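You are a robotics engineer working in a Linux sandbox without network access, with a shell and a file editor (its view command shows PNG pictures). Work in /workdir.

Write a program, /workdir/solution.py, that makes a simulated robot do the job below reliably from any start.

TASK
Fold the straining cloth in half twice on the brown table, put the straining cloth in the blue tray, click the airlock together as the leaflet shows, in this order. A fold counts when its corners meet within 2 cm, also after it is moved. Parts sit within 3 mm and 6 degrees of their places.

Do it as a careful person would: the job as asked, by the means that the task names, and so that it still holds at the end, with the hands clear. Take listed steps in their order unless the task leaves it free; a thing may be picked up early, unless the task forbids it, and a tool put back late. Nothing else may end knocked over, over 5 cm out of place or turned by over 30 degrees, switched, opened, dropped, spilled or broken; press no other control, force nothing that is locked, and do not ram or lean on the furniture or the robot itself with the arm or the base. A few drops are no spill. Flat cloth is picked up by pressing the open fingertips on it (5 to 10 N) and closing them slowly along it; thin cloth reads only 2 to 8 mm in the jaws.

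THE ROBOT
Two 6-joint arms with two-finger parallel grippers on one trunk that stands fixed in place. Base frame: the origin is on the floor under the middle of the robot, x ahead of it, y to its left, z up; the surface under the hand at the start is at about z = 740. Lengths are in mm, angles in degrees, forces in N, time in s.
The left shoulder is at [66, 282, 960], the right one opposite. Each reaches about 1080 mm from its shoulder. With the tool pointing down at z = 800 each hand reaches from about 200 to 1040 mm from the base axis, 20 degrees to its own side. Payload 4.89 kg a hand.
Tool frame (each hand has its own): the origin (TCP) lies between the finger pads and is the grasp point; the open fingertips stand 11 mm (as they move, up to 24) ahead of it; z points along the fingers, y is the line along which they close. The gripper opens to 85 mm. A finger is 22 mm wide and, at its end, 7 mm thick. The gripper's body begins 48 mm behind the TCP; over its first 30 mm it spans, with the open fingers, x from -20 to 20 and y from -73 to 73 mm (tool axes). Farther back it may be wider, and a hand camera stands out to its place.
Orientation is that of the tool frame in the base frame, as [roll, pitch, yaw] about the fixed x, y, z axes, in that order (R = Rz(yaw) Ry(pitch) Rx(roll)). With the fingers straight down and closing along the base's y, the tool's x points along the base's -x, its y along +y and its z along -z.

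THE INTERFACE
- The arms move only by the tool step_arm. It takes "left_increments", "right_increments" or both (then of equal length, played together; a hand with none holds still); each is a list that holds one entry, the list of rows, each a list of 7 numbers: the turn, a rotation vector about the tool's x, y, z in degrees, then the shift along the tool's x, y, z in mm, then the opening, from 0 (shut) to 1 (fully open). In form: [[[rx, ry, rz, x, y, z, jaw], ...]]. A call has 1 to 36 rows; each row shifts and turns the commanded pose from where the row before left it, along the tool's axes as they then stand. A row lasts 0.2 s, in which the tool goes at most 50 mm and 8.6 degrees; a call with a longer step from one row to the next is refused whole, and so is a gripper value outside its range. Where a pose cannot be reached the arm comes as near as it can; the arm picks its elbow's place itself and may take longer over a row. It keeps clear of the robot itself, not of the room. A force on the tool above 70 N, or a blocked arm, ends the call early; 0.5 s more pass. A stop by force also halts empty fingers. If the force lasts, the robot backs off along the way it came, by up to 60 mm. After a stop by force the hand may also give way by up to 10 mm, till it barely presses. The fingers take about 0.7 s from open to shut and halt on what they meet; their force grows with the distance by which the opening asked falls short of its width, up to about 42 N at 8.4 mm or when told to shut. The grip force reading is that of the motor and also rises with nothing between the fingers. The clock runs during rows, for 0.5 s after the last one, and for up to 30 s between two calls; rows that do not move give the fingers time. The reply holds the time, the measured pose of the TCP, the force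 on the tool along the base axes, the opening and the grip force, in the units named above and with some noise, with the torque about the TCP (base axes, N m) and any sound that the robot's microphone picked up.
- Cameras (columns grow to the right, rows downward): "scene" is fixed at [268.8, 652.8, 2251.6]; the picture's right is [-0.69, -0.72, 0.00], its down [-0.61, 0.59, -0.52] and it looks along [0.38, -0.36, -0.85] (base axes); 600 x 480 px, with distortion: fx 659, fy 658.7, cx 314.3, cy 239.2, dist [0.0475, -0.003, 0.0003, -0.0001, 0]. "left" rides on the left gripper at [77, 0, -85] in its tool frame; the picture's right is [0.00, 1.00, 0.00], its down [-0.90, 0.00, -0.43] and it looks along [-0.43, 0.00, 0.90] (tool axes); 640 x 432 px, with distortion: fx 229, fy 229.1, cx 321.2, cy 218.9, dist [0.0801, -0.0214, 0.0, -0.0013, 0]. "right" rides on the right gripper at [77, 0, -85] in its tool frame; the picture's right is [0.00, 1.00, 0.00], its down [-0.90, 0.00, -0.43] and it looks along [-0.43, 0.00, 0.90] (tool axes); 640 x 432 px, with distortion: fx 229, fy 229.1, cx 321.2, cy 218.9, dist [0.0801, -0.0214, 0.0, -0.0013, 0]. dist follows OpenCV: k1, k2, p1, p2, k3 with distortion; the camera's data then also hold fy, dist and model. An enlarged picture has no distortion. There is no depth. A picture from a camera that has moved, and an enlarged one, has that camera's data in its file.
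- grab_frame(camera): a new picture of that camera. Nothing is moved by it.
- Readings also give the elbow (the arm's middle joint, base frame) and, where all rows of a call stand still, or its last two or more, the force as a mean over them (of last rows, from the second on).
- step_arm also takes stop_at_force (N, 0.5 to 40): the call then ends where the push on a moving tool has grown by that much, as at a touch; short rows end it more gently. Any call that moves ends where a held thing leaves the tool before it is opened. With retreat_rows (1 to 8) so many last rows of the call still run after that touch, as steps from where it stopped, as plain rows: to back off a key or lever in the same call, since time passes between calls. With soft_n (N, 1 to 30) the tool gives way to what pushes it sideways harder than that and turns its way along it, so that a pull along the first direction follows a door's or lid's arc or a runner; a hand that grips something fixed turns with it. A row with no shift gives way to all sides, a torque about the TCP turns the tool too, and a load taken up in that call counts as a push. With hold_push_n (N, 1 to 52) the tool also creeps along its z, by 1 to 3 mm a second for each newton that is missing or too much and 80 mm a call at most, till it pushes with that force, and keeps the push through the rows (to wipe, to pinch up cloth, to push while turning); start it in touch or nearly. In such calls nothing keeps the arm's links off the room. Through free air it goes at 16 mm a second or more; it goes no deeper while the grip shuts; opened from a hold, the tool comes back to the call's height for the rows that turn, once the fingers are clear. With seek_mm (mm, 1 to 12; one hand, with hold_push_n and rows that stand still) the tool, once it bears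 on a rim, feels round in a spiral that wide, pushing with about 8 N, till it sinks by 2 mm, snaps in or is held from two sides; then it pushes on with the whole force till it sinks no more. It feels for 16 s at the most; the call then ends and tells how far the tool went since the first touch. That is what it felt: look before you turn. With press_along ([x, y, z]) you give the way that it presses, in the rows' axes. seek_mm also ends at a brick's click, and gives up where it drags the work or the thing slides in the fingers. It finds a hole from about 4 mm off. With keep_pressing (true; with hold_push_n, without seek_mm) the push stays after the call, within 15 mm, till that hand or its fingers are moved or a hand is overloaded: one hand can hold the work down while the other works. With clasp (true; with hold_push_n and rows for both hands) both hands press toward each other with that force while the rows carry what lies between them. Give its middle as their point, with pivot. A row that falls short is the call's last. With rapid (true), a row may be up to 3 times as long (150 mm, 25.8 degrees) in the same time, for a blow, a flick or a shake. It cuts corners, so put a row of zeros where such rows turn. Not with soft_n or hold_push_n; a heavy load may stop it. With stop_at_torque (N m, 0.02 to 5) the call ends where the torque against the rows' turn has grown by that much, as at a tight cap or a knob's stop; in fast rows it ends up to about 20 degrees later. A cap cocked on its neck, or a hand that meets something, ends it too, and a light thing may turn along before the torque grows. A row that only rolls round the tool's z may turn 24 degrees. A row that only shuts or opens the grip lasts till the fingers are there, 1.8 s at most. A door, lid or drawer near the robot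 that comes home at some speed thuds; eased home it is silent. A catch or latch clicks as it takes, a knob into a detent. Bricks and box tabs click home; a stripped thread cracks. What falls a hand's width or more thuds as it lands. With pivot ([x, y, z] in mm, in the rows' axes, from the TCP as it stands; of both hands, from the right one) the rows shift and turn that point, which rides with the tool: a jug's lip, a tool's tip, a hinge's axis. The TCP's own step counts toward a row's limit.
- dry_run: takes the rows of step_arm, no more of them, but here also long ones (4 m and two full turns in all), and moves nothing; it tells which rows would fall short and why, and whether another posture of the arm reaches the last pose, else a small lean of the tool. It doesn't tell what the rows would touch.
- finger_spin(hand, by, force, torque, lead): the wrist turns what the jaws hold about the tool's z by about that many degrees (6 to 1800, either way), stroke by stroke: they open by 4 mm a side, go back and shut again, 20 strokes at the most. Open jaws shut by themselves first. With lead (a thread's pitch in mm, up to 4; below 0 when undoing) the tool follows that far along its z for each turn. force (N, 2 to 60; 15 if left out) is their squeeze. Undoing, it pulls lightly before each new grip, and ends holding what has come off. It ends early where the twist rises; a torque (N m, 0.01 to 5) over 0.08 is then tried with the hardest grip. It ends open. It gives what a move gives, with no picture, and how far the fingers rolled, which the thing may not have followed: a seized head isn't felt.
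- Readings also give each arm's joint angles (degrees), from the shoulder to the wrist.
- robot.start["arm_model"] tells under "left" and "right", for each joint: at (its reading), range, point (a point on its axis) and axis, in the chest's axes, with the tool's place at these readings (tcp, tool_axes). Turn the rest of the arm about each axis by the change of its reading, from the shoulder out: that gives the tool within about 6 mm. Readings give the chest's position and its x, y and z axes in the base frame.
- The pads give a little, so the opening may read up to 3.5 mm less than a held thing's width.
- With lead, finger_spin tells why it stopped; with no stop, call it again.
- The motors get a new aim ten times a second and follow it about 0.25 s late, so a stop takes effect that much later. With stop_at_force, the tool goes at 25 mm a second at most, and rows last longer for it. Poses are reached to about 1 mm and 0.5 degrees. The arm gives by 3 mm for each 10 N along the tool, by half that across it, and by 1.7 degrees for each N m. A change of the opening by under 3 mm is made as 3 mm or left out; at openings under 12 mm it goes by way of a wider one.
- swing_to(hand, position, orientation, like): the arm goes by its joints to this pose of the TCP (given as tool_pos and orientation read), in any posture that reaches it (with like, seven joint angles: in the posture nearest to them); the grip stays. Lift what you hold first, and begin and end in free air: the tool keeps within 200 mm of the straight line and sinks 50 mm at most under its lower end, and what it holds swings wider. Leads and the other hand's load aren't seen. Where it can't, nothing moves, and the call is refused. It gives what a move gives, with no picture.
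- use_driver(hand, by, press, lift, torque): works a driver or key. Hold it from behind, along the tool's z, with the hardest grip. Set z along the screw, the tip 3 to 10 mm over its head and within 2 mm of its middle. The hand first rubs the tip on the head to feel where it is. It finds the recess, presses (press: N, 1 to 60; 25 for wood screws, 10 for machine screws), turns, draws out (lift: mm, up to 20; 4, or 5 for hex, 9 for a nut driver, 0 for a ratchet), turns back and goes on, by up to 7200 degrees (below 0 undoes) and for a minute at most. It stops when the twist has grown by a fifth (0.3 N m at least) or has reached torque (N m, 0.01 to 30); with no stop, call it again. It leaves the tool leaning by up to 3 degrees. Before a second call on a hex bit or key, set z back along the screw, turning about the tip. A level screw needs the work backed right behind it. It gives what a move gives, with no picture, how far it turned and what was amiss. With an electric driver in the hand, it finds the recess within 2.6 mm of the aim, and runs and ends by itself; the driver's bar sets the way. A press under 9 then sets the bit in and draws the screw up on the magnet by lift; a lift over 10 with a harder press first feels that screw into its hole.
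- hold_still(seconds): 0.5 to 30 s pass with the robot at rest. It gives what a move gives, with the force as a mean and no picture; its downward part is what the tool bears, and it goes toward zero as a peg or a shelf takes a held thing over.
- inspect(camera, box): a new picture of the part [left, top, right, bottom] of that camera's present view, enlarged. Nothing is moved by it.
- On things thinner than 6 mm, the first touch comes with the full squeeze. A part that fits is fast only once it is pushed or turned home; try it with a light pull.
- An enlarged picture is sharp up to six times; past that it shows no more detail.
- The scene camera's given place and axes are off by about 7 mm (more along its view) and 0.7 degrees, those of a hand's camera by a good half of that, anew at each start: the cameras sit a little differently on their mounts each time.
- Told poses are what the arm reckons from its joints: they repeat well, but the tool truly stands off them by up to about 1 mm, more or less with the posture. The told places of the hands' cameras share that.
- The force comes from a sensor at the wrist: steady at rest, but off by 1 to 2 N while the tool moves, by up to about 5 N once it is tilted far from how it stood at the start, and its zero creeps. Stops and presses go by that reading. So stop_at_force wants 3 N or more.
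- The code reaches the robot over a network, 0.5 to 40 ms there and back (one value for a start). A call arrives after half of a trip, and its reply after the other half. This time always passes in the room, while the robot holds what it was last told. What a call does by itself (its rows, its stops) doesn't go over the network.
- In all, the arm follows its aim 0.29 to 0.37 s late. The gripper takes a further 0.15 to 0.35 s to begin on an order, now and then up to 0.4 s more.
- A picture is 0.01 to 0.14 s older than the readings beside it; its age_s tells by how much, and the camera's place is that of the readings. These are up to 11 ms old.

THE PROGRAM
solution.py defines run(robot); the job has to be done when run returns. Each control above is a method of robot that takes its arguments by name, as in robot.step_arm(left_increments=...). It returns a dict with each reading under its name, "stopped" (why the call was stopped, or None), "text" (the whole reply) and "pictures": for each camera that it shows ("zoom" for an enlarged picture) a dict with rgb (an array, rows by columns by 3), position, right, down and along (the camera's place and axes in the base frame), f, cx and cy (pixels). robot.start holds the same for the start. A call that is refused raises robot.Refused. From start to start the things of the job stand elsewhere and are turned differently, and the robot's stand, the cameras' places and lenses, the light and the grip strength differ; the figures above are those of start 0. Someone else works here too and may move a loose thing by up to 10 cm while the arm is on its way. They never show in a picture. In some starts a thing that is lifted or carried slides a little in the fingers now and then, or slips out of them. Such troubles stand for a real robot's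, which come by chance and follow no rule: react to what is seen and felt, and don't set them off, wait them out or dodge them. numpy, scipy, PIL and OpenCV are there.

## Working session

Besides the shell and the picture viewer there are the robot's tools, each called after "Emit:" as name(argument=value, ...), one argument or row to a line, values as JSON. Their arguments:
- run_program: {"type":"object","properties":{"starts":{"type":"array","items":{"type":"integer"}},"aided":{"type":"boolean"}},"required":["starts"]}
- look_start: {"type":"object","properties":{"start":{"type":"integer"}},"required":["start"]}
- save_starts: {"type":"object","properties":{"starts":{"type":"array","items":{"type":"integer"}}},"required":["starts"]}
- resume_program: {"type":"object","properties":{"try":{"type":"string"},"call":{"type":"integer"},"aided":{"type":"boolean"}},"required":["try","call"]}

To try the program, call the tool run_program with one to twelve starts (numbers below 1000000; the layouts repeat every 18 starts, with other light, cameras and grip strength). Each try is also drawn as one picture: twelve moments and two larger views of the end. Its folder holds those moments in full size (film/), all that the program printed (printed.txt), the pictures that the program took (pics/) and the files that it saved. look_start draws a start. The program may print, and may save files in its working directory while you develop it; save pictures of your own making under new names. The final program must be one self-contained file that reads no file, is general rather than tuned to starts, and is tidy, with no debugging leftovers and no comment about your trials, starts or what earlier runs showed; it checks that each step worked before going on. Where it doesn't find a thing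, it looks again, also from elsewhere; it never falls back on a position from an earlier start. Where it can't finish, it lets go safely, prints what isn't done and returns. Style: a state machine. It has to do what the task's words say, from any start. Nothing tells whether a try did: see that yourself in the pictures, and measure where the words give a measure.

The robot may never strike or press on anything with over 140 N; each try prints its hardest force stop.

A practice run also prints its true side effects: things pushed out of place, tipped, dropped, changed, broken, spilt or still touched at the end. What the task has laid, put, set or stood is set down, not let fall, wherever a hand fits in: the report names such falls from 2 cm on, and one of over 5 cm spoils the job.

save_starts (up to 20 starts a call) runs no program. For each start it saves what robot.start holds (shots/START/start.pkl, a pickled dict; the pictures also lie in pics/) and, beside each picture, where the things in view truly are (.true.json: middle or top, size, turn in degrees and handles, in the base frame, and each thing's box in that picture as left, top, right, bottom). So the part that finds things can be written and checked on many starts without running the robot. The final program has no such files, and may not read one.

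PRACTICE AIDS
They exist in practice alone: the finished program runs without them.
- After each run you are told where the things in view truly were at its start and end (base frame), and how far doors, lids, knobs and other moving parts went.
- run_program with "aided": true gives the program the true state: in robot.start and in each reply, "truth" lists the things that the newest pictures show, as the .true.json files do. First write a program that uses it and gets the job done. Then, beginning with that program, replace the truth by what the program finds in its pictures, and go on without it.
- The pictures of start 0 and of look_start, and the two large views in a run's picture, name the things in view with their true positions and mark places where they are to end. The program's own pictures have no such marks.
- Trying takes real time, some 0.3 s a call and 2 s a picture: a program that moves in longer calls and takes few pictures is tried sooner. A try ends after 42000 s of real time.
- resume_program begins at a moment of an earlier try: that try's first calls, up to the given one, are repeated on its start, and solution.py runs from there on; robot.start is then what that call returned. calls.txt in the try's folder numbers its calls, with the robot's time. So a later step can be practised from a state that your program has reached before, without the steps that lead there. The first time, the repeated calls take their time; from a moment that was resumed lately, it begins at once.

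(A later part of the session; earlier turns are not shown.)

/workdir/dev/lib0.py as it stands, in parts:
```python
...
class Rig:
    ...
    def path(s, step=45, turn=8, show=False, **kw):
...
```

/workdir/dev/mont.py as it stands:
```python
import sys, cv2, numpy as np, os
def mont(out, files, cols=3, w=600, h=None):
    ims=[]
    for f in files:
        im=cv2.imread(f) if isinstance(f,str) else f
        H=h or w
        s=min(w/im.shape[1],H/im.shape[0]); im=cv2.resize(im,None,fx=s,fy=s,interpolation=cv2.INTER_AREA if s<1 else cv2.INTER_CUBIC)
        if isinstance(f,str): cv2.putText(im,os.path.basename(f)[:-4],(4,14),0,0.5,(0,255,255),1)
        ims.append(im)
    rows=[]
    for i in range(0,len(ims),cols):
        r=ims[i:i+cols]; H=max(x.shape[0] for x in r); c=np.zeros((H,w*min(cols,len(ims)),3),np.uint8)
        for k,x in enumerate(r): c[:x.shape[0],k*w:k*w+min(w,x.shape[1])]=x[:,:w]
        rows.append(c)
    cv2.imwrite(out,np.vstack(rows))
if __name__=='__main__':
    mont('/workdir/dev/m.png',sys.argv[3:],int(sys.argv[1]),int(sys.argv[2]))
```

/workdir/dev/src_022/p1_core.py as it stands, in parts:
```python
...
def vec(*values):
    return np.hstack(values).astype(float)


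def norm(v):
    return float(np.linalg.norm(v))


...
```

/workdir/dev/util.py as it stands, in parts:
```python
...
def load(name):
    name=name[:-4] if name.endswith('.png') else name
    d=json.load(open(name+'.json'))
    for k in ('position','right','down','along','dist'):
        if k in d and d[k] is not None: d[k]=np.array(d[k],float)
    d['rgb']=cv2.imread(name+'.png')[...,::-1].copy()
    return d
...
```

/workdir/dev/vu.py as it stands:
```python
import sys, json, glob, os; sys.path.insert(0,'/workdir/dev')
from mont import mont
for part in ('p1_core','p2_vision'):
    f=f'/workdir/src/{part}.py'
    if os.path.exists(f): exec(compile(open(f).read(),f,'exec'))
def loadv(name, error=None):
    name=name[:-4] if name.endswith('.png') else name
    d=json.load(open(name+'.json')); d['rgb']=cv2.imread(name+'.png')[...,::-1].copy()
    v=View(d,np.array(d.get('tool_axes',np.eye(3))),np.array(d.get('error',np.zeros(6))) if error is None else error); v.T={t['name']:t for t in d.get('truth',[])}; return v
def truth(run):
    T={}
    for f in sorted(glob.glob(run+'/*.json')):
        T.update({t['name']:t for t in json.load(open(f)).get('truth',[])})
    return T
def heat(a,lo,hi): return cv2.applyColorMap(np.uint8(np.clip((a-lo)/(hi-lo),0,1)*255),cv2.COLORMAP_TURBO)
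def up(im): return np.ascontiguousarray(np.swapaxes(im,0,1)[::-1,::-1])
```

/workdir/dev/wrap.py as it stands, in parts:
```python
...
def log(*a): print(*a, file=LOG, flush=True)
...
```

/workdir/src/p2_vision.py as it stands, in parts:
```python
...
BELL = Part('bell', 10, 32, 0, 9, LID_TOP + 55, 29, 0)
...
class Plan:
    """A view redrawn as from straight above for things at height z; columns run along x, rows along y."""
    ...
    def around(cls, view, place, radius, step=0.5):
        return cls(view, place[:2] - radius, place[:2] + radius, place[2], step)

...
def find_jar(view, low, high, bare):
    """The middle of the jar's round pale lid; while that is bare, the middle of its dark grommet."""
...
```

Emit:
run_program(
  starts=[360,361,362,363,364,365,366,367,368,369,370,371],
  aided=true,
)

```text
start 360: the program ran to its end; ended at 627 s after 355 calls; force stops 0; side effects: none; picture: runs/023_start360/film.png
truly, at the start (base frame, mm): straining cloth middle [805.0, -14.0, 760.0], its own corners [[813.0, 72.0, 741.0], [895.0, 36.0, 754.0], [722.0, -89.0, 741.0], [772.0, 51.0, 749.0]], 26% lying open; brown table top [918.0, -25.0, 740.0], turned -90.0 degrees; tray top [795.0, -273.0, 744.0], turned -88.0 degrees; starter jar middle [919.0, 266.0, 804.0], turned -61.0 degrees; airlock bell middle [883.0, -92.0, 756.0], turned -7.0 degrees; airlock chamber middle [798.0, 217.0, 781.0], turned 5.0 degrees; airlock cap middle [969.0, -310.0, 748.0], turned 26.0 degrees; blue tray middle [795.0, -273.0, 751.0], turned -88.0 degrees
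truly, at the end (base frame, mm): straining cloth middle [797.0, -276.0, 746.0], its own corners [[721.0, -358.0, 748.0], [721.0, -358.0, 747.0], [723.0, -358.0, 746.0], [721.0, -360.0, 745.0]], 26% lying open; brown table top [918.0, -25.0, 740.0], turned -90.0 degrees; tray top [796.0, -272.0, 744.0], turned -88.0 degrees; starter jar middle [919.0, 266.0, 804.0], turned -61.0 degrees; airlock bell middle [918.0, 267.0, 906.0], turned 18.0 degrees; airlock chamber middle [919.0, 266.0, 886.0], turned 10.0 degrees; airlock cap middle [919.0, 266.0, 921.0], turned 66.0 degrees; drying block middle [798.0, 217.0, 752.0], turned -85.0 degrees; blue tray middle [796.0, -272.0, 751.0], turned -88.0 degrees
done
P0.26 P0.53 F0.90 turn[1, 2] seco[1, 1] put_[6] retu[4] rt=3633

start 361: the program ran to its end; ended at 664 s after 394 calls; force stops 0; side effects: none; picture: runs/023_start361/film.png
truly, at the start (base frame, mm): straining cloth middle [805.0, -14.0, 760.0], its own corners [[813.0, 72.0, 741.0], [895.0, 36.0, 754.0], [722.0, -89.0, 741.0], [772.0, 51.0, 749.0]], 26% lying open; brown table top [918.0, -25.0, 740.0], turned -90.0 degrees; tray top [732.0, -316.0, 744.0], turned -87.0 degrees; starter jar middle [867.0, 297.0, 804.0], turned -54.0 degrees; airlock bell middle [882.0, -201.0, 756.0], turned -2.0 degrees; airlock chamber middle [809.0, 147.0, 781.0], turned 20.0 degrees; airlock cap middle [969.0, -294.0, 748.0], turned -33.0 degrees; blue tray middle [732.0, -316.0, 751.0], turned -87.0 degrees
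truly, at the end (base frame, mm): straining cloth middle [731.0, -321.0, 746.0], its own corners [[656.0, -404.0, 748.0], [653.0, -402.0, 746.0], [657.0, -404.0, 746.0], [653.0, -405.0, 745.0]], 26% lying open; brown table top [918.0, -25.0, 740.0], turned -90.0 degrees; tray top [731.0, -316.0, 744.0], turned -86.0 degrees; starter jar middle [867.0, 297.0, 804.0], turned -54.0 degrees; airlock bell middle [866.0, 296.0, 906.0], turned 21.0 degrees; airlock chamber middle [867.0, 297.0, 886.0], turned 30.0 degrees; airlock cap middle [867.0, 297.0, 921.0], turned 18.0 degrees; blue tray middle [731.0, -316.0, 751.0], turned -86.0 degrees; drying block middle [809.0, 147.0, 752.0], turned -70.0 degrees
take_part: the cap has been moved
done
P0.26 P0.54 F0.89 turn[3, 6] seco[2, 6] put_[6] retu[5] rt=3256

start 362: the program ran to its end; ended at 748 s after 441 calls; force stops 0; side effects: none; picture: runs/023_start362/film.png
truly, at the start (base frame, mm): straining cloth middle [805.0, -14.0, 760.0], its own corners [[813.0, 72.0, 741.0], [895.0, 36.0, 754.0], [722.0, -89.0, 741.0], [772.0, 51.0, 749.0]], 26% lying open; brown table top [918.0, -25.0, 740.0], turned -90.0 degrees; tray top [769.0, -320.0, 744.0], turned -83.0 degrees; starter jar middle [935.0, 277.0, 804.0], turned -71.0 degrees; airlock bell middle [957.0, -250.0, 756.0], turned 38.0 degrees; airlock chamber middle [742.0, 295.0, 781.0], turned -11.0 degrees; airlock cap middle [984.0, -310.0, 748.0], turned -1.0 degrees; drying block middle [742.0, 295.0, 752.0], turned -101.0 degrees
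truly, at the end (base frame, mm): straining cloth middle [772.0, -322.0, 746.0], its own corners [[705.0, -410.0, 747.0], [705.0, -409.0, 746.0], [701.0, -409.0, 746.0], [701.0, -412.0, 745.0]], 27% lying open; brown table top [918.0, -25.0, 740.0], turned -90.0 degrees; tray top [770.0, -318.0, 744.0], turned -83.0 degrees; starter jar middle [935.0, 277.0, 804.0], turned -71.0 degrees; airlock bell middle [935.0, 276.0, 906.0], turned 81.0 degrees; airlock chamber middle [935.0, 277.0, 886.0], turned -10.0 degrees; airlock cap middle [935.0, 277.0, 921.0], turned 28.0 degrees; drying block middle [742.0, 295.0, 752.0], turned -101.0 degrees; blue tray middle [770.0, -318.0, 751.0], turned -83.0 degrees
hand_over: the cap has been moved
hand_over: the right hand stopped short of [768. -10. 787.]: stopped in row 8 (right hand): the held thing left the tool; the commanded pose is now the measured one
done
P0.26 P0.55 F0.90 turn[3, 3] seco[1, 3] put_[5] retu[5] rt=3915

start 363: the program ran to its end; ended at 948 s after 588 calls; force stops 0; side effects: none; picture: runs/023_start363/film.png
truly, at the start (base frame, mm): straining cloth middle [805.0, -14.0, 760.0], its own corners [[813.0, 72.0, 741.0], [895.0, 36.0, 754.0], [722.0, -89.0, 741.0], [772.0, 51.0, 749.0]], 26% lying open; brown table top [918.0, -25.0, 740.0], turned -90.0 degrees; tray top [736.0, -326.0, 744.0], turned -95.0 degrees; starter jar middle [934.0, 195.0, 804.0], turned -89.0 degrees; airlock bell middle [1020.0, -190.0, 756.0], turned -14.0 degrees; airlock chamber middle [663.0, 226.0, 781.0], turned 34.0 degrees; airlock cap middle [933.0, -301.0, 748.0], turned 9.0 degrees; drying block middle [663.0, 226.0, 752.0], turned -56.0 degrees; blue tray middle [736.0,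 -326.0, 751.0], turned -95.0 degrees
truly, at the end (base frame, mm): straining cloth middle [737.0, -327.0, 746.0], its own corners [[654.0, -402.0, 747.0], [655.0, -399.0, 747.0], [651.0, -400.0, 746.0], [650.0, -401.0, 745.0]], 26% lying open; brown table top [918.0, -25.0, 740.0], turned -90.0 degrees; tray top [736.0, -323.0, 744.0], turned -94.0 degrees; starter jar middle [934.0, 195.0, 804.0], turned -89.0 degrees; airlock bell middle [934.0, 196.0, 906.0], turned 74.0 degrees; airlock chamber middle [934.0, 195.0, 886.0], turned 43.0 degrees; airlock cap middle [934.0, 195.0, 921.0], turned 41.0 degrees; drying block middle [663.0, 226.0, 752.0], turned -55.0 degrees; blue tray middle [736.0, -323.0, 751.0], turned -94.0 degrees
hand_over: the right hand stopped short of [833.   0. 781.]: stopped in row 10 (right hand): the held thing left the tool; the commanded pose is now the measured one
hand_over: the cap is not where it was
hand_over: the bell has been moved
hand_over: the bell has slipped from the fingers
hand_over: the bell is not where it was
seat_part: the left hand stopped short of [895. 126. 973.]: stopped in row 8 (left hand): the held thing left the tool; the commanded pose is now the measured one
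take_part: the bell is not where it was
done
P0.26 P0.56 F0.89 turn[1, 2] seco[2, 3] put_[6] retu[6] rt=4326

start 364: the program ran to its end; ended at 633 s after 358 calls; force stops 0; side effects: none; picture: runs/023_start364/film.png
truly, at the start (base frame, mm): straining cloth middle [805.0, -14.0, 760.0], its own corners [[813.0, 72.0, 741.0], [895.0, 36.0, 754.0], [722.0, -89.0, 741.0], [772.0, 51.0, 749.0]], 26% lying open; brown table top [918.0, -25.0, 740.0], turned -90.0 degrees; tray top [791.0, -305.0, 744.0], turned -90.0 degrees; starter jar middle [933.0, 280.0, 804.0], turned -114.0 degrees; airlock bell middle [1075.0, -145.0, 756.0], turned -6.0 degrees; airlock chamber middle [729.0, 138.0, 781.0], turned 11.0 degrees; airlock cap middle [975.0, -296.0, 748.0], turned 13.0 degrees; drying block middle [729.0, 138.0, 752.0], turned -79.0 degrees; blue tray middle [791.0, -305.0, 751.0], turned -90.0 degrees
truly, at the end (base frame, mm): straining cloth middle [791.0, -308.0, 747.0], its own corners [[708.0, -381.0, 746.0], [711.0, -385.0, 745.0], [706.0, -383.0, 745.0], [716.0, -391.0, 745.0]], 27% lying open; brown table top [918.0, -25.0, 740.0], turned -90.0 degrees; tray top [791.0, -306.0, 744.0], turned -90.0 degrees; starter jar middle [933.0, 280.0, 804.0], turned -114.0 degrees; airlock bell middle [936.0, 279.0, 906.0], turned 22.0 degrees; airlock chamber middle [933.0, 280.0, 886.0], turned 24.0 degrees; airlock cap middle [933.0, 280.0, 921.0], turned 51.0 degrees; blue tray middle [791.0, -306.0, 751.0], turned -90.0 degrees; drying block middle [729.0, 138.0, 752.0], turned -79.0 degrees
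done
P0.26 P0.54 F0.90 turn[7, 9] seco[6, 9] put_[13] retu[12] rt=3508

start 365: the program ran to its end; ended at 942 s after 521 calls; force stops 0; side effects: none; picture: runs/023_start365/film.png
truly, at the start (base frame, mm): straining cloth middle [805.0, -14.0, 760.0], its own corners [[813.0, 72.0, 741.0], [895.0, 36.0, 754.0], [722.0, -89.0, 741.0], [772.0, 51.0, 749.0]], 26% lying open; brown table top [918.0, -25.0, 740.0], turned -90.0 degrees; tray top [759.0, -331.0, 744.0], turned -70.0 degrees; starter jar middle [856.0, 265.0, 804.0], turned -120.0 degrees; airlock bell middle [921.0, -99.0, 756.0], turned -39.0 degrees; airlock chamber middle [713.0, 221.0, 781.0], turned -25.0 degrees; airlock cap middle [963.0, -319.0, 748.0], turned -17.0 degrees; blue tray middle [759.0, -331.0, 751.0], turned -70.0 degrees; drying block middle [713.0, 221.0, 752.0], turned -115.0 degrees
truly, at the end (base frame, mm): straining cloth middle [762.0, -334.0, 747.0], its own corners [[714.0, -436.0, 746.0], [717.0, -436.0, 746.0], [705.0, -429.0, 745.0], [716.0, -437.0, 745.0]], 27% lying open; brown table top [918.0, -25.0, 740.0], turned -90.0 degrees; tray top [761.0, -332.0, 744.0], turned -71.0 degrees; starter jar middle [856.0, 266.0, 804.0], turned -119.0 degrees; airlock bell middle [856.0, 266.0, 906.0], turned -134.0 degrees; airlock chamber middle [856.0, 266.0, 886.0], turned -14.0 degrees; airlock cap middle [856.0, 266.0, 921.0], turned 19.0 degrees; drying block middle [713.0, 221.0, 752.0], turned -115.0 degrees; blue tray middle [761.0, -332.0, 751.0], turned -71.0 degrees
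hand_over: the right hand stopped short of [768. -10. 787.]: stopped in row 16 (right hand): the held thing left the tool; the commanded pose is now the measured one
hand_over: the bell is not where it was
seat_part: the cap did not go in
seat_part: nothing bears the cap
seat_part: the cap did not go in
done
P0.26 P0.54 F0.89 turn[1, 2] seco[2, 2] put_[13] retu[13] rt=4750

start 366: the program ran to its end; ended at 1146 s after 734 calls; force stops 0; side effects: none; picture: runs/023_start366/film.png
truly, at the start (base frame, mm): straining cloth middle [805.0, -14.0, 760.0], its own corners [[813.0, 72.0, 741.0], [895.0, 36.0, 754.0], [722.0, -89.0, 741.0], [772.0, 51.0, 749.0]], 26% lying open; brown table top [918.0, -25.0, 740.0], turned -90.0 degrees; tray top [787.0, -336.0, 744.0], turned -88.0 degrees; starter jar middle [872.0, 275.0, 804.0], turned -109.0 degrees; airlock bell middle [1065.0, -206.0, 756.0], turned -4.0 degrees; airlock chamber middle [741.0, 232.0, 781.0], turned -19.0 degrees; airlock cap middle [949.0, -271.0, 748.0], turned -33.0 degrees; drying block middle [741.0, 232.0, 752.0], turned -109.0 degrees; blue tray middle [787.0, -336.0, 751.0], turned -88.0 degrees
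truly, at the end (base frame, mm): straining cloth middle [788.0, -335.0, 746.0], its own corners [[714.0, -418.0, 746.0], [717.0, -421.0, 745.0], [709.0, -415.0, 745.0], [711.0, -421.0, 745.0]], 27% lying open; brown table top [918.0, -25.0, 740.0], turned -90.0 degrees; tray top [787.0, -335.0, 744.0], turned -88.0 degrees; starter jar middle [872.0, 275.0, 804.0], turned -109.0 degrees; airlock bell middle [872.0, 275.0, 906.0], turned 81.0 degrees; airlock chamber middle [872.0, 275.0, 886.0], turned -11.0 degrees; airlock cap middle [872.0, 275.0, 921.0], turned -11.0 degrees; drying block middle [741.0, 232.0, 752.0], turned -109.0 degrees; blue tray middle [787.0, -335.0, 751.0], turned -88.0 degrees
park_parts: the right hand stopped short of [ 905. -555.  781.]: stopped in row 9 (right hand): the held thing left the tool; the commanded pose is now the measured one
park_parts: the cap is not where it was
hand_over: the right hand stopped short of [832.   0. 794.]: stopped in row 12 (right hand): the held thing left the tool; the commanded pose is now the measured one
hand_over: the cap is not where it was
take_part: the bell has been moved
seat_part: the left hand stopped short of [859. 199. 973.]: stopped in row 9 (left hand): the held thing left the tool; the commanded pose is now the measured one
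stand_up: the bell has slipped from the fingers
seat_part: the left hand stopped short of [859. 199. 973.]: stopped in row 12 (left hand): the held thing left the tool; the commanded pose is now the measured one
take_part: the cap is not where it was
done
P0.26 P0.56 F0.88 turn[3, 3] seco[3, 5] put_[8] retu[10] rt=5182

start 367: the program ran to its end; ended at 668 s after 379 calls; force stops 0; side effects: none; picture: runs/023_start367/film.png
truly, at the start (base frame, mm): straining cloth middle [805.0, -14.0, 760.0], its own corners [[813.0, 72.0, 741.0], [895.0, 36.0, 754.0], [722.0, -89.0, 741.0], [772.0, 51.0, 749.0]], 26% lying open; brown table top [918.0, -25.0, 740.0], turned -90.0 degrees; tray top [791.0, -272.0, 744.0], turned -88.0 degrees; starter jar middle [855.0, 267.0, 804.0], turned -119.0 degrees; airlock bell middle [942.0, -174.0, 756.0], turned -34.0 degrees; airlock chamber middle [704.0, 136.0, 781.0], turned -25.0 degrees; airlock cap middle [1015.0, -297.0, 748.0], turned 11.0 degrees; drying block middle [704.0, 136.0, 752.0], turned -115.0 degrees; blue tray middle [791.0, -272.0, 751.0], turned -88.0 degrees
truly, at the end (base frame, mm): straining cloth middle [791.0, -274.0, 746.0], its own corners [[718.0, -356.0, 748.0], [715.0, -357.0, 747.0], [715.0, -358.0, 746.0], [713.0, -358.0, 745.0]], 26% lying open; brown table top [918.0, -25.0, 740.0], turned -90.0 degrees; tray top [790.0, -272.0, 744.0], turned -89.0 degrees; starter jar middle [855.0, 267.0, 804.0], turned -119.0 degrees; airlock bell middle [855.0, 266.0, 906.0], turned 0.0 degrees; airlock chamber middle [855.0, 267.0, 886.0], turned -11.0 degrees; airlock cap middle [855.0, 267.0, 921.0], turned 39.0 degrees; drying block middle [704.0, 136.0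, 752.0], turned -115.0 degrees; blue tray middle [790.0, -272.0, 751.0], turned -89.0 degrees
seat_part: the left hand stopped short of [841. 192. 973.]: stopped in row 7 (left hand): the held thing left the tool; the commanded pose is now the measured one
done
P0.26 P0.55 F0.90 turn[3, 5] seco[3, 4] put_[5] retu[6] rt=3492

start 368: the program ran to its end; ended at 664 s after 373 calls; force stops 0; side effects: none; picture: runs/023_start368/film.png
truly, at the start (base frame, mm): straining cloth middle [805.0, -14.0, 760.0], its own corners [[813.0, 72.0, 741.0], [895.0, 36.0, 754.0], [722.0, -89.0, 741.0], [772.0, 51.0, 749.0]], 26% lying open; brown table top [918.0, -25.0, 740.0], turned -90.0 degrees; tray top [784.0, -301.0, 744.0], turned -80.0 degrees; starter jar middle [892.0, 163.0, 804.0], turned -87.0 degrees; airlock bell middle [882.0, -95.0, 756.0], turned 16.0 degrees; airlock chamber middle [689.0, 148.0, 781.0], turned -13.0 degrees; airlock cap middle [1002.0, -282.0, 748.0], turned -22.0 degrees; blue tray middle [784.0, -301.0, 751.0], turned -80.0 degrees; drying block middle [689.0, 148.0, 752.0], turned -103.0 degrees
truly, at the end (base frame, mm): straining cloth middle [785.0, -304.0, 746.0], its own corners [[721.0, -395.0, 747.0], [718.0, -394.0, 747.0], [718.0, -394.0, 746.0], [716.0, -396.0, 745.0]], 26% lying open; brown table top [918.0, -25.0, 740.0], turned -90.0 degrees; tray top [785.0, -300.0, 744.0], turned -80.0 degrees; starter jar middle [892.0, 163.0, 804.0], turned -87.0 degrees; airlock bell middle [891.0, 163.0, 906.0], turned 44.0 degrees; airlock chamber middle [892.0, 163.0, 886.0], turned -12.0 degrees; airlock cap middle [892.0, 163.0, 921.0], turned -7.0 degrees; drying block middle [689.0, 148.0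, 752.0], turned -103.0 degrees; blue tray middle [785.0, -300.0, 751.0], turned -80.0 degrees
take_part: the cap has been moved
done
P0.26 P0.55 F0.90 turn[2, 4] seco[2, 4] put_[4] retu[6] rt=3274

start 369: the program ran to its end; ended at 690 s after 393 calls; force stops 0; side effects: none; picture: runs/023_start369/film.png
truly, at the start (base frame, mm): straining cloth middle [805.0, -14.0, 760.0], its own corners [[813.0, 72.0, 741.0], [895.0, 36.0, 754.0], [722.0, -89.0, 741.0], [772.0, 51.0, 749.0]], 26% lying open; brown table top [918.0, -25.0, 740.0], turned -90.0 degrees; tray top [773.0, -298.0, 744.0], turned -88.0 degrees; starter jar middle [731.0, 147.0, 804.0], turned -88.0 degrees; airlock bell middle [1077.0, -153.0, 756.0], turned -16.0 degrees; airlock chamber middle [759.0, 258.0, 781.0], turned -32.0 degrees; airlock cap middle [954.0, -271.0, 748.0], turned 17.0 degrees; blue tray middle [773.0, -298.0, 751.0], turned -88.0 degrees; drying block middle [759.0, 258.0, 752.0], turned -122.0 degrees
truly, at the end (base frame, mm): straining cloth middle [772.0, -303.0, 746.0], its own corners [[693.0, -386.0, 749.0], [697.0, -380.0, 750.0], [695.0, -387.0, 745.0], [698.0, -389.0, 745.0]], 26% lying open; brown table top [918.0, -25.0, 740.0], turned -90.0 degrees; tray top [773.0, -299.0, 744.0], turned -88.0 degrees; starter jar middle [731.0, 147.0, 804.0], turned -88.0 degrees; airlock bell middle [731.0, 148.0, 906.0], turned 8.0 degrees; airlock chamber middle [731.0, 147.0, 886.0], turned 35.0 degrees; airlock cap middle [731.0, 147.0, 921.0], turned 40.0 degrees; drying block middle [759.0, 258.0, 752.0], turned -122.0 degrees; blue tray middle [773.0, -299.0, 751.0], turned -88.0 degrees; airlock leaflet middle [1013.0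, 278.0, 873.0], turned -89.0 degrees
take_part: the cap has been moved
done
P0.26 P0.51 E0.72 F0.97 turn[5, 7] seco[6, 7] put_[11] retu[10] rt=3949

start 370: the program ran to its end; ended at 758 s after 435 calls; force stops 0; side effects: none; picture: runs/023_start370/film.png
truly, at the start (base frame, mm): straining cloth middle [805.0, -14.0, 760.0], its own corners [[813.0, 72.0, 741.0], [895.0, 36.0, 754.0], [722.0, -89.0, 741.0], [772.0, 51.0, 749.0]], 26% lying open; brown table top [918.0, -25.0, 740.0], turned -90.0 degrees; tray top [763.0, -295.0, 744.0], turned -85.0 degrees; starter jar middle [947.0, 258.0, 804.0], turned -92.0 degrees; airlock bell middle [917.0, -112.0, 756.0], turned -14.0 degrees; airlock chamber middle [781.0, 160.0, 781.0], turned -10.0 degrees; airlock cap middle [993.0, -290.0, 748.0], turned 31.0 degrees; drying block middle [781.0, 160.0, 752.0], turned -100.0 degrees; blue tray middle [763.0, -295.0, 751.0], turned -85.0 degrees
truly, at the end (base frame, mm): straining cloth middle [763.0, -298.0, 746.0], its own corners [[692.0, -385.0, 749.0], [689.0, -381.0, 746.0], [688.0, -383.0, 745.0], [689.0, -385.0, 745.0]], 26% lying open; brown table top [918.0, -25.0, 740.0], turned -90.0 degrees; tray top [763.0, -295.0, 744.0], turned -85.0 degrees; starter jar middle [947.0, 258.0, 804.0], turned -92.0 degrees; airlock bell middle [947.0, 258.0, 906.0], turned 137.0 degrees; airlock chamber middle [947.0, 258.0, 886.0], turned -1.0 degrees; airlock cap middle [947.0, 258.0, 921.0], turned 73.0 degrees; blue tray middle [763.0, -295.0, 751.0], turned -85.0 degrees; drying block middle [781.0, 160.0, 752.0], turned -100.0 degrees
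park_parts: the right hand stopped short of [ 905. -555.  787.]: stopped in row 8 (right hand): the held thing left the tool; the commanded pose is now the measured one
spread_by_pinch: the left hand cannot reach [691. -61. 898.]
hand_over: the bell has been moved
done
P0.26 P0.56 F0.88 turn[2, 7] seco[2, 7] put_[5] retu[6] rt=3677

start 371: the program ran to its end; ended at 625 s after 356 calls; force stops 0; side effects: none; picture: runs/023_start371/film.png
truly, at the start (base frame, mm): straining cloth middle [805.0, -14.0, 760.0], its own corners [[813.0, 72.0, 741.0], [895.0, 36.0, 754.0], [722.0, -89.0, 741.0], [772.0, 51.0, 749.0]], 26% lying open; brown table top [918.0, -25.0, 740.0], turned -90.0 degrees; tray top [742.0, -301.0, 744.0], turned -90.0 degrees; starter jar middle [902.0, 295.0, 804.0], turned -106.0 degrees; airlock bell middle [917.0, -167.0, 756.0], turned -1.0 degrees; airlock chamber middle [730.0, 199.0, 781.0], turned -35.0 degrees; airlock cap middle [1013.0, -307.0, 748.0], turned 6.0 degrees; blue tray middle [742.0, -301.0, 751.0], turned -90.0 degrees; drying block middle [730.0, 199.0, 752.0], turned -125.0 degrees
truly, at the end (base frame, mm): straining cloth middle [742.0, -302.0, 747.0], its own corners [[667.0, -383.0, 747.0], [663.0, -382.0, 746.0], [665.0, -383.0, 745.0], [662.0, -382.0, 745.0]], 26% lying open; brown table top [918.0, -25.0, 740.0], turned -90.0 degrees; tray top [743.0, -300.0, 744.0], turned -90.0 degrees; starter jar middle [902.0, 295.0, 804.0], turned -106.0 degrees; airlock bell middle [900.0, 294.0, 906.0], turned 22.0 degrees; airlock chamber middle [902.0, 295.0, 886.0], turned -25.0 degrees; airlock cap middle [902.0, 295.0, 921.0], turned 49.0 degrees; blue tray middle [743.0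, -300.0, 751.0], turned -90.0 degrees; drying block middle [730.0, 199.0, 752.0], turned -125.0 degrees
done
P0.26 P0.54 F0.90 turn[3, 4] seco[3, 4] put_[6] retu[5] rt=3471
```

```bash
cd /workdir && cat > dev/s_bell.py <<'E'
import sys; sys.path.insert(0,'/workdir/dev')
from vu import *
import re
for run in [r for p in sys.argv[1:] for r in sorted(glob.glob('/workdir/runs/'+p))]:
    out=[]
    for f in sorted(glob.glob(run+'/*_seat_part_l.json')):
        T={t['name']:t for t in json.load(open(f))['truth']}
        b,c,j=(T.get(n) for n in ('airlock bell','airlock chamber','starter jar'))
        if b and c and 900<b['centre'][2]<912 and norm(vec(b['centre'][:2])-c['centre'][:2])<9: out.append(f"{(vec(b['centre'])-c['centre']).astype(int).tolist()}t{b.get('tilt')}")
    L=open(run+'/log.txt').read()
    m=re.findall(r'locate jar \S+ \S+ off (\[.*?\])',L)
    print(run[-3:],*out[:2],m[-3:])
E
python3 dev/s_bell.py '023_*' '022_*'; grep -n -A30 "== take_part" runs/023_start364/log.txt | sed -n '/locate bell/,/locate cap/p' | cut -c1-150 | head -30
```

```text
360 [-1, 1, 20]t0 ['[-0.6, 0.9]', '[-0.9, 0.8]', '[-0.7, 1.0]']
361 [-1, -1, 20]t0 ['[0.1, -1.1]', '[0.1, -1.5]', '[-0.1, -1.5]']
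362 [0, -1, 20]t0 ['[0.6, 1.5]', '[-0.2, 1.5]', '[-0.2, 1.5]']
363 [0, 1, 20]t0 ['[-0.4, 0.3]', '[-0.4, 0.3]', '[-0.6, 0.4]']
364 [3, -1, 20]t0 ['[0.1, 0.2]', '[-0.7, 0.2]', '[-0.6, 0.4]']
365 [-1, 1, 20]t0 [-1, -3, 20]t0 ['[0.2, 0.4]', '[0.2, 0.3]', '[0.1, 1.1]']
366 [0, 0, 20]t0 ['[0.2, 0.4]', '[-0.0, -0.3]', '[0.0, -0.1]']
367 [0, -1, 20]t0 ['[0.2, 0.7]', '[0.5, 0.8]', '[0.1, 0.8]']
368 [-1, 0, 20]t0 ['[1.1, 0.0]', '[0.6, 0.4]', '[0.6, 0.3]']
369 [0, 1, 20]t0 ['[0.7, -0.9]', '[0.8, -0.5]', '[0.7, -0.5]']
370 [1, 0, 20]t0 ['[-0.7, 0.3]', '[-1.2, 0.2]', '[-1.3, 0.2]']
371 [-2, -1, 20]t0 ['[-0.5, 0.3]', '[-0.5, 0.4]', '[-0.6, 0.5]']
348 [0, 1, 20]t0 ['[-0.9, 0.3]', '[-1.1, 0.4]', '[-1.0, 0.1]']
349 [-1, -2, 20]t0 ['[-0.2, -1.5]', '[-1.0, -1.3]', '[-1.1, -1.2]']
350 ['[0.8, -0.8]']
351 [0, -1, 20]t0 ['[-0.7, -0.3]', '[-0.9, -0.3]', '[-1.0, -0.6]']
352 [2, 0, 20]t0 ['[1.0, 0.1]', '[0.6, 0.1]', '[0.5, 0.1]']
353 [0, -1, 20]t0 ['[0.2, -0.9]', '[-0.2, -1.0]', '[-0.2, -1.2]']
354 [0, -1, 20]t0 ['[-0.1, 0.3]', '[-0.4, 0.0]', '[-0.5, 0.1]']
355 [0, 0, 20]t0 ['[-0.5, -0.8]', '[-0.5, -0.8]', '[-0.7, -0.6]']
356 [-2, -1, 20]t0 [-2, -1, 20]t0 ['[0.3, 0.5]', '[0.0, 0.6]', '[0.0, 0.7]']
357 [0, -1, 20]t0 ['[0.1, -1.3]', '[0.1, -1.2]', '[-0.1, -1.7]']
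358 [1, 0, 20]t0 ['[0.8, -0.4]', '[0.4, -0.3]', '[0.3, -0.4]']
359 ['[-0.1, 0.8]', '[-0.2, 0.6]']
237-  locate bell [766.4, -29.5] off [0.4, 0.5] t549 l(817,-60,879.8) w23.2
238-   shot 057
239-  locate bell lie [766.2, -29.5] tilt 0 to -125 true [[766.0, -30.0, 756.0], 0] t552 l(823,-65,881.3) w23.2
240-   shot 058
241-  plan_grip yaw -32 lean 4 jaw 20 t553
242-   shot 059
243-  filled 1.00
244-  touch False t558 l(767,-30,763.0) w42.4
245-  grip ['left'] 14 t560 l(767,-30,763.1) w20.8
246-  take  t562 l(766,-30,803.2) w20.8
247-== seat_part c313 rt3151 t562
248-   shot 060
249-  locate jar [932.3, 280.2] off [-0.7, 0.2] t566 l(901,207,974.4) w20.3
250-  touch True t573 l(934,280,920.5) w20.3
251-  grip ['left'] 36 t574 l(934,280,920.5) w36.0
252-== press_part c320 rt3220 t576 l(934,280,965.5) w36.0
253-  grip ['left'] 0 t578 l(935,280,952.7) w0.0
254-  touch True t581 l(935,280,922.0) w0.0
255-  grip ['left'] 0 t583 l(934,280,921.8) w0.0 F[-5, 0, 12]
256-  press 12 t583 l(934,280,921.8) w0.0 F[-5, 0, 12]
257-  touch True t585
258:== take_part c327 rt3273 t586 l(936,280,956.5) w0.0
259-   shot 061
260-  locate cap [831.9, -18.4] off [-0.1, 1.6] t592 l(792,48,881.5) w0.0
```

```bash
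cd /workdir && python3 dev/t_slide.py '023_*'; awk '/== take_part/{n++} n>=3' runs/023_start365/log.txt | grep -v -E "shot|filled" | cut -c1-140 | tail -62
```

```text
023_start360 cha[-1,1,0]t3 bel[1,0,6]t3 cap[-1,0,-6]t4
023_start361 cha[1,0,0]t0 bel[1,0,5]t0 cap[1,0,-5]t0
023_start362 cha[-1,0,0]t7 bel[-1,0,7]t7 cap[-1,0,-5]t7
023_start363 cha[2,1,2]t9 bel[1,1,8]t10 cap[0,1,-4]t10
023_start364 cha[0,0,1]t7 bel[0,0,6]t6 cap[-1,0,-5]t5
023_start365 cha[-1,0,0]t0 bel[-1,0,5]t0 cap[0,0,0]t0 cap[-1,1,-5]t0 cap[-1,0,1]t0 cap[-1,0,-5]t0
023_start366 cha[0,-1,-1]t1 bel[0,-1,5]t0 cap[0,0,-6]t0
023_start367 cha[2,0,-3]t0 bel[0,-1,4]t0 cap[0,0,-6]t0
023_start368 cha[1,-1,-1]t3 bel[1,-1,6]t3 cap[0,-1,-4]t4
023_start369 cha[2,-1,1]t0 bel[2,-1,7]t1 cap[3,-1,-4]t10
023_start370 cha[2,1,1]t10 bel[2,1,7]t10 cap[2,0,-4]t9
023_start371 cha[-1,0,-2]t0 bel[0,1,5]t0 cap[-1,0,-6]t1
  touch True t778 l(834,-0,749.0) w38.4
  grip ['left'] 55 t779 l(834,-0,749.0) w54.7
  set_down  t780 l(834,-0,794.0) w54.7
  grip ['left'] 55 t781
  grip ['right'] 20 t782 r(640,-400,989.7) w19.9
== take_part c437 rt4024 t786 l(641,330,990.4) w54.7
  locate cap [833.0, 0.6] off [0.0, 0.6] t792 l(792,64,880.2) w54.7
  locate cap lie [833.0, 0.6] tilt 0 to -125 true [[833.0, 0.0, 748.0], 0] t793
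  plan_grip yaw -28 lean 0 jaw 39.0 t794
  touch False t803 l(833,0,743.1) w60.8
  grip ['left'] 34 t806 l(833,1,743.1) w38.4
  take  t807 l(833,1,783.5) w38.4
== seat_part c450 rt4102 t807
  locate jar [856.2, 266.4] off [0.2, 0.4] t812 l(841,190,973.3) w38.4
  touch False t818 l(856,266,910.6) w38.4
  TROUBLE Trouble('nothing bears the cap') t818
  touch False t824 l(833,1,741.4) w38.4
  grip ['left'] 55 t825 l(833,1,741.4) w55.3
  set_down  t826 l(833,1,786.4) w55.3
  grip ['left'] 55 t827
  grip ['right'] 20 t828
== take_part c463 rt4228 t832 l(639,330,988.6) w55.3
  locate cap [833.1, 1.1] off [0.1, 0.1] t838 l(793,66,881.3) w55.3
  locate cap lie [833.1, 1.2] tilt 0 to -125 true [[833.0, 1.0, 748.0], 0] t839
  plan_grip yaw -28 lean 0 jaw 39.0 t840
  touch False t849 l(833,1,743.2) w61.2
  grip ['left'] 34 t851 l(833,1,743.3) w38.8
  take  t853 l(833,1,783.3) w38.8
== seat_part c476 rt4291 t853
  locate jar [856.2, 266.3] off [0.2, 0.3] t857 l(842,190,973.5) w38.4
  touch True t862 l(856,266,923.3) w38.4
  grip ['left'] 34 t864 l(856,266,923.1) w38.4 F[0, 0, 9]
  press 9 t864 l(856,266,923.1) w38.4 F[0, 0, 9]
      ! the left tool went since the first touch: [0.3, 6.1, 0.9]
  grip ['left'] 34 t881 l(856,272,924.0) w38.4 F[-2, -6, 8]
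  press 12 t881 l(856,272,924.0) w38.4 F[-2, -6, 8]
  TROUBLE Trouble('the cap did not go in') t881 l(856,272,924.0) w38.4 F[-2, -6, 8]
  touch True t887 l(832,2,748.5) w38.4
  grip ['left'] 55 t888 l(832,2,748.5) w55.3
  set_down  t890 l(832,2,793.6) w55.3
  grip ['left'] 55 t891
  grip ['right'] 20 t892
== take_part c491 rt4519 t895 l(640,330,989.7) w55.3
  locate cap [832.3, 2.0] off [0.3, 1.0] t901 l(793,67,880.5) w55.3
  locate cap lie [832.2, 1.9] tilt 0 to -125 true [[832.0, 1.0, 748.0], 0] t902
  plan_grip yaw -28 lean 0 jaw 39.0 t903
  touch False t913 l(832,2,742.9) w60.8
  grip ['left'] 34 t914 l(832,2,743.0) w38.8
  take  t916 l(832,1,783.2) w38.8
== seat_part c504 rt4605 t916
  locate jar [856.1, 267.1] off [0.1, 1.1] t920 l(842,191,972.3) w38.8
  touch True t926 l(856,267,917.4) w38.8
  grip ['left'] 55 t927 l(856,267,917.4) w55.3
== press_part c511 rt4681 t929 l(857,267,962.5) w55.3
  grip ['left'] 0 t931 l(856,267,957.7) w0.0
  touch True t934 l(856,267,930.4) w0.0
      ! heard: snap
  grip ['left'] 0 t936 l(856,267,928.5) w0.0 F[-3, 0, 20]
  press 20 t936 l(856,267,928.5) w0.0 F[-3, 0, 20]
  touch True t938
== finish c518 rt4740 t939 l(856,267,961.9) w0.0
TRACE P0.26 P0.54 F0.89 turn[1, 2] seco[2, 2] put_[13] retu[13]
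```

```bash
cd /workdir && grep -n -B14 -A12 "TROUBLE.*cannot reach" runs/023_start370/log.txt | cut -c1-260; grep -l "cannot reach" runs/0[12]*/log.txt
```

```text
84-  draw_on  t217 l(900,80,793.1) w22.2 r(900,-267,793.2) w21.8
85-== assess_cloth c122 rt1051 t217
86-   shot 032
87-  see cover 0.56 box [867.8, -111.1] a-56 346x307 line -70
88-      true [[869, 97, 750], [657, -70, 741], [838, -337, 741], [704, -120, 742]] gaps [69, 255, 270, 273, 323, 435]
89-      edges [654, -69][838, -335] L324 m405 clean; [902, 113][654, -69] L307 m386 clean; [654, -69][895, -302] L336 m278
90-      t222 l(640,329,990.3) w22.2 r(774,-130,1074.6) w85.0
91-== spread_by_pinch c125 rt1069 t222
92-  can_move True t222
93-  grip ['left'] 0 t235 l(691,-60,740.8) w2.0 F[-1, 0, 7] r(859,-305,739.7) w48.4
94-  press 7 t235 l(691,-60,740.8) w2.0 F[-1, 0, 7]
95-  grip ['right'] 0 t244 l(691,-60,740.8) w2.0 F[0, 0, 7] r(859,-305,741.6) w2.3 F[0, 0, 6]
96-  press 7 t244 l(691,-60,740.8) w2.0 F[0, 0, 7] r(859,-305,741.6) w2.3 F[0, 0, 6]
97-  pinch  t245 l(690,-59,765.3) w2.0 r(859,-305,765.5) w2.3
98:  TROUBLE Trouble('the left hand cannot reach [691. -61. 898.]') t245
99-  grip ['left', 'right'] 22 t256 l(882,75,747.6) w21.8 r(881,-215,745.9) w22.2
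100-  draw_on  t258 l(905,75,792.7) w21.8 r(903,-215,791.3) w22.2
101-  grip ['left'] 22 t259
102-  grip ['right'] 22 t260
103-== assess_cloth c138 rt1474 t265 l(639,330,989.7) w21.8 r(640,-401,989.1) w22.2
104-   shot 033
105-  see cover 0.88 box [747.9, -61.2] a88 335x311 line -70
106-      true [[605, 110, 742], [869, 91, 742], [864, -233, 744], [595, -224, 741]] gaps [265, 269, 324, 334, 417, 430]
107-      edges [606, 113][595, -222] L336 m426 clean; [595, -222][897, -233] L302 m365 clean; [904, 97][606, 113] L299 m364 clean; [897, -233][904, 97] L331 m333
108-      t268 r(776,-130,1075.6) w85.0
109-== first_fold c141 rt1483 t268
110-  grip ['left', 'right'] 56 t274 l(652,62,736.9) w56.2 r(644,-174,736.9) w56.6 F[-1, 0, 5]
runs/016_start292/log.txt
runs/023_start370/log.txt
```

```bash
cd /workdir && for s in 360 361 363 364 370 371; do grep -A12 "== seat_part" runs/023_start$s/log.txt | grep -A9 -B1 -E "touch True.* w(19|20|21)\.[0-9]" | grep -E "touch|press 12|locate jar" | cut -c1-90 | tr '\n' '|'; echo; done; python3 dev/mont.py 4 400 $(for s in 360 364 371 362; do ls runs/023_start$s/*_seat_part_l.png | tail -1; done)
```

```text
  locate jar [918.1, 266.8] off [-0.9, 0.8] t563 l(895,193,972.0) w20.3|  touch True t570 l(918,268,921.0) w20.3|  touch True t577 l(917,268,922.2) w0.0|  press 12 t579 l(917,268,922.0) w0.0 F[-1, 0, 12]|  touch True t581|
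  locate jar [867.1, 295.5] off [0.1, -1.5] t574 l(856,220,972.5) w20.0|  touch True t581 l(867,296,920.6) w20.0|  touch True t588 l(867,296,922.1) w0.0|  press 12 t591 l(867,296,922.0) w0.0 F[-2, 0, 12]|  touch True t593|
  locate jar [933.6, 195.3] off [-0.4, 0.3] t882 l(896,125,974.2) w20.0|  touch True t889 l(936,196,922.3) w20.0|  touch True t897 l(942,194,923.9) w0.0|  press 12 t899 l(941,194,923.8) w0.0 F[0, 0, 12]|  touch True t901|
  locate jar [932.3, 280.2] off [-0.7, 0.2] t566 l(901,207,974.4) w20.3|  touch True t573 l(934,280,920.5) w20.3|  touch True t581 l(935,280,922.0) w0.0|  press 12 t583 l(934,280,921.8) w0.0 F[-5, 0, 12]|  touch True t585|
  locate jar [945.8, 258.2] off [-1.2, 0.2] t687 l(912,186,973.3) w20.3|  touch True t694 l(947,258,921.1) w20.3|  touch True t703 l(953,257,922.5) w0.0|  press 12 t705 l(952,256,922.1) w0.0 F[-2, 0, 12]|  touch True t708|
  locate jar [901.5, 295.4] off [-0.5, 0.4] t559 l(892,218,971.7) w20.2|  touch True t565 l(901,296,920.1) w20.2|  touch True t573 l(902,296,922.0) w0.0|  press 12 t575 l(902,297,921.9) w0.0 F[-1, 0, 12]|  touch True t577 l(900,295,921.9) w0.0|
```

View /workdir/dev/m.png

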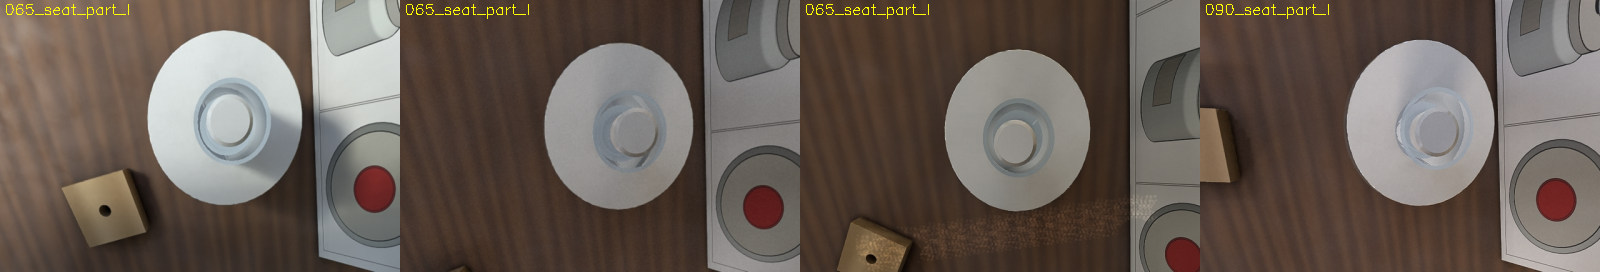

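```bash
cd /workdir && cat > dev/t_bellin.py <<'E'
import sys; sys.path.insert(0,'/workdir/dev')
from vu import *
rows={0:[],1:[]}
for run in [r for p in sys.argv[1:] for r in sorted(glob.glob('/workdir/runs/'+p))]:
    got=set()
    for f in sorted(glob.glob(run+'/*_seat_part_l.json')):
        v=loadv(f[:-5]); b,c,j=(v.T.get(n) for n in ('airlock bell','airlock chamber','starter jar'))
        if not c or abs(c['centre'][2]-886)>2 or norm(vec(c['centre'][:2])-j['centre'][:2])>3: continue
        has=int(bool(b) and abs(b['centre'][2]-906)<3 and norm(vec(b['centre'][:2])-c['centre'][:2])<6)
        if has in got: continue
        got.add(has); lo,hi=map(np.array,v.picture['region']); jar=find_jar(v,lo,hi,False)
        if jar is None: continue
        p=Plan.around(v,vec(jar,BELL.seated),24,0.25)
        im=np.uint8(np.exp(np.dstack([p.blue,p.green,p.red]))-4)
        rows[has].append((run[-3:],im,p,jar,v,b,c))
if __name__=='__main__':
    n=min(12,len(rows[0]),len(rows[1]))
    cv2.imwrite('/workdir/dev/m.png',np.vstack([np.hstack([cv2.resize(r[1],(150,150)) for r in rows[k][o:o+n]]) for o in (0,len(rows[1])-n) for k in (0,1)]))
E
python3 dev/t_bellin.py '023_*' '022_*' '020_*'
```

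```text
(no output)
```

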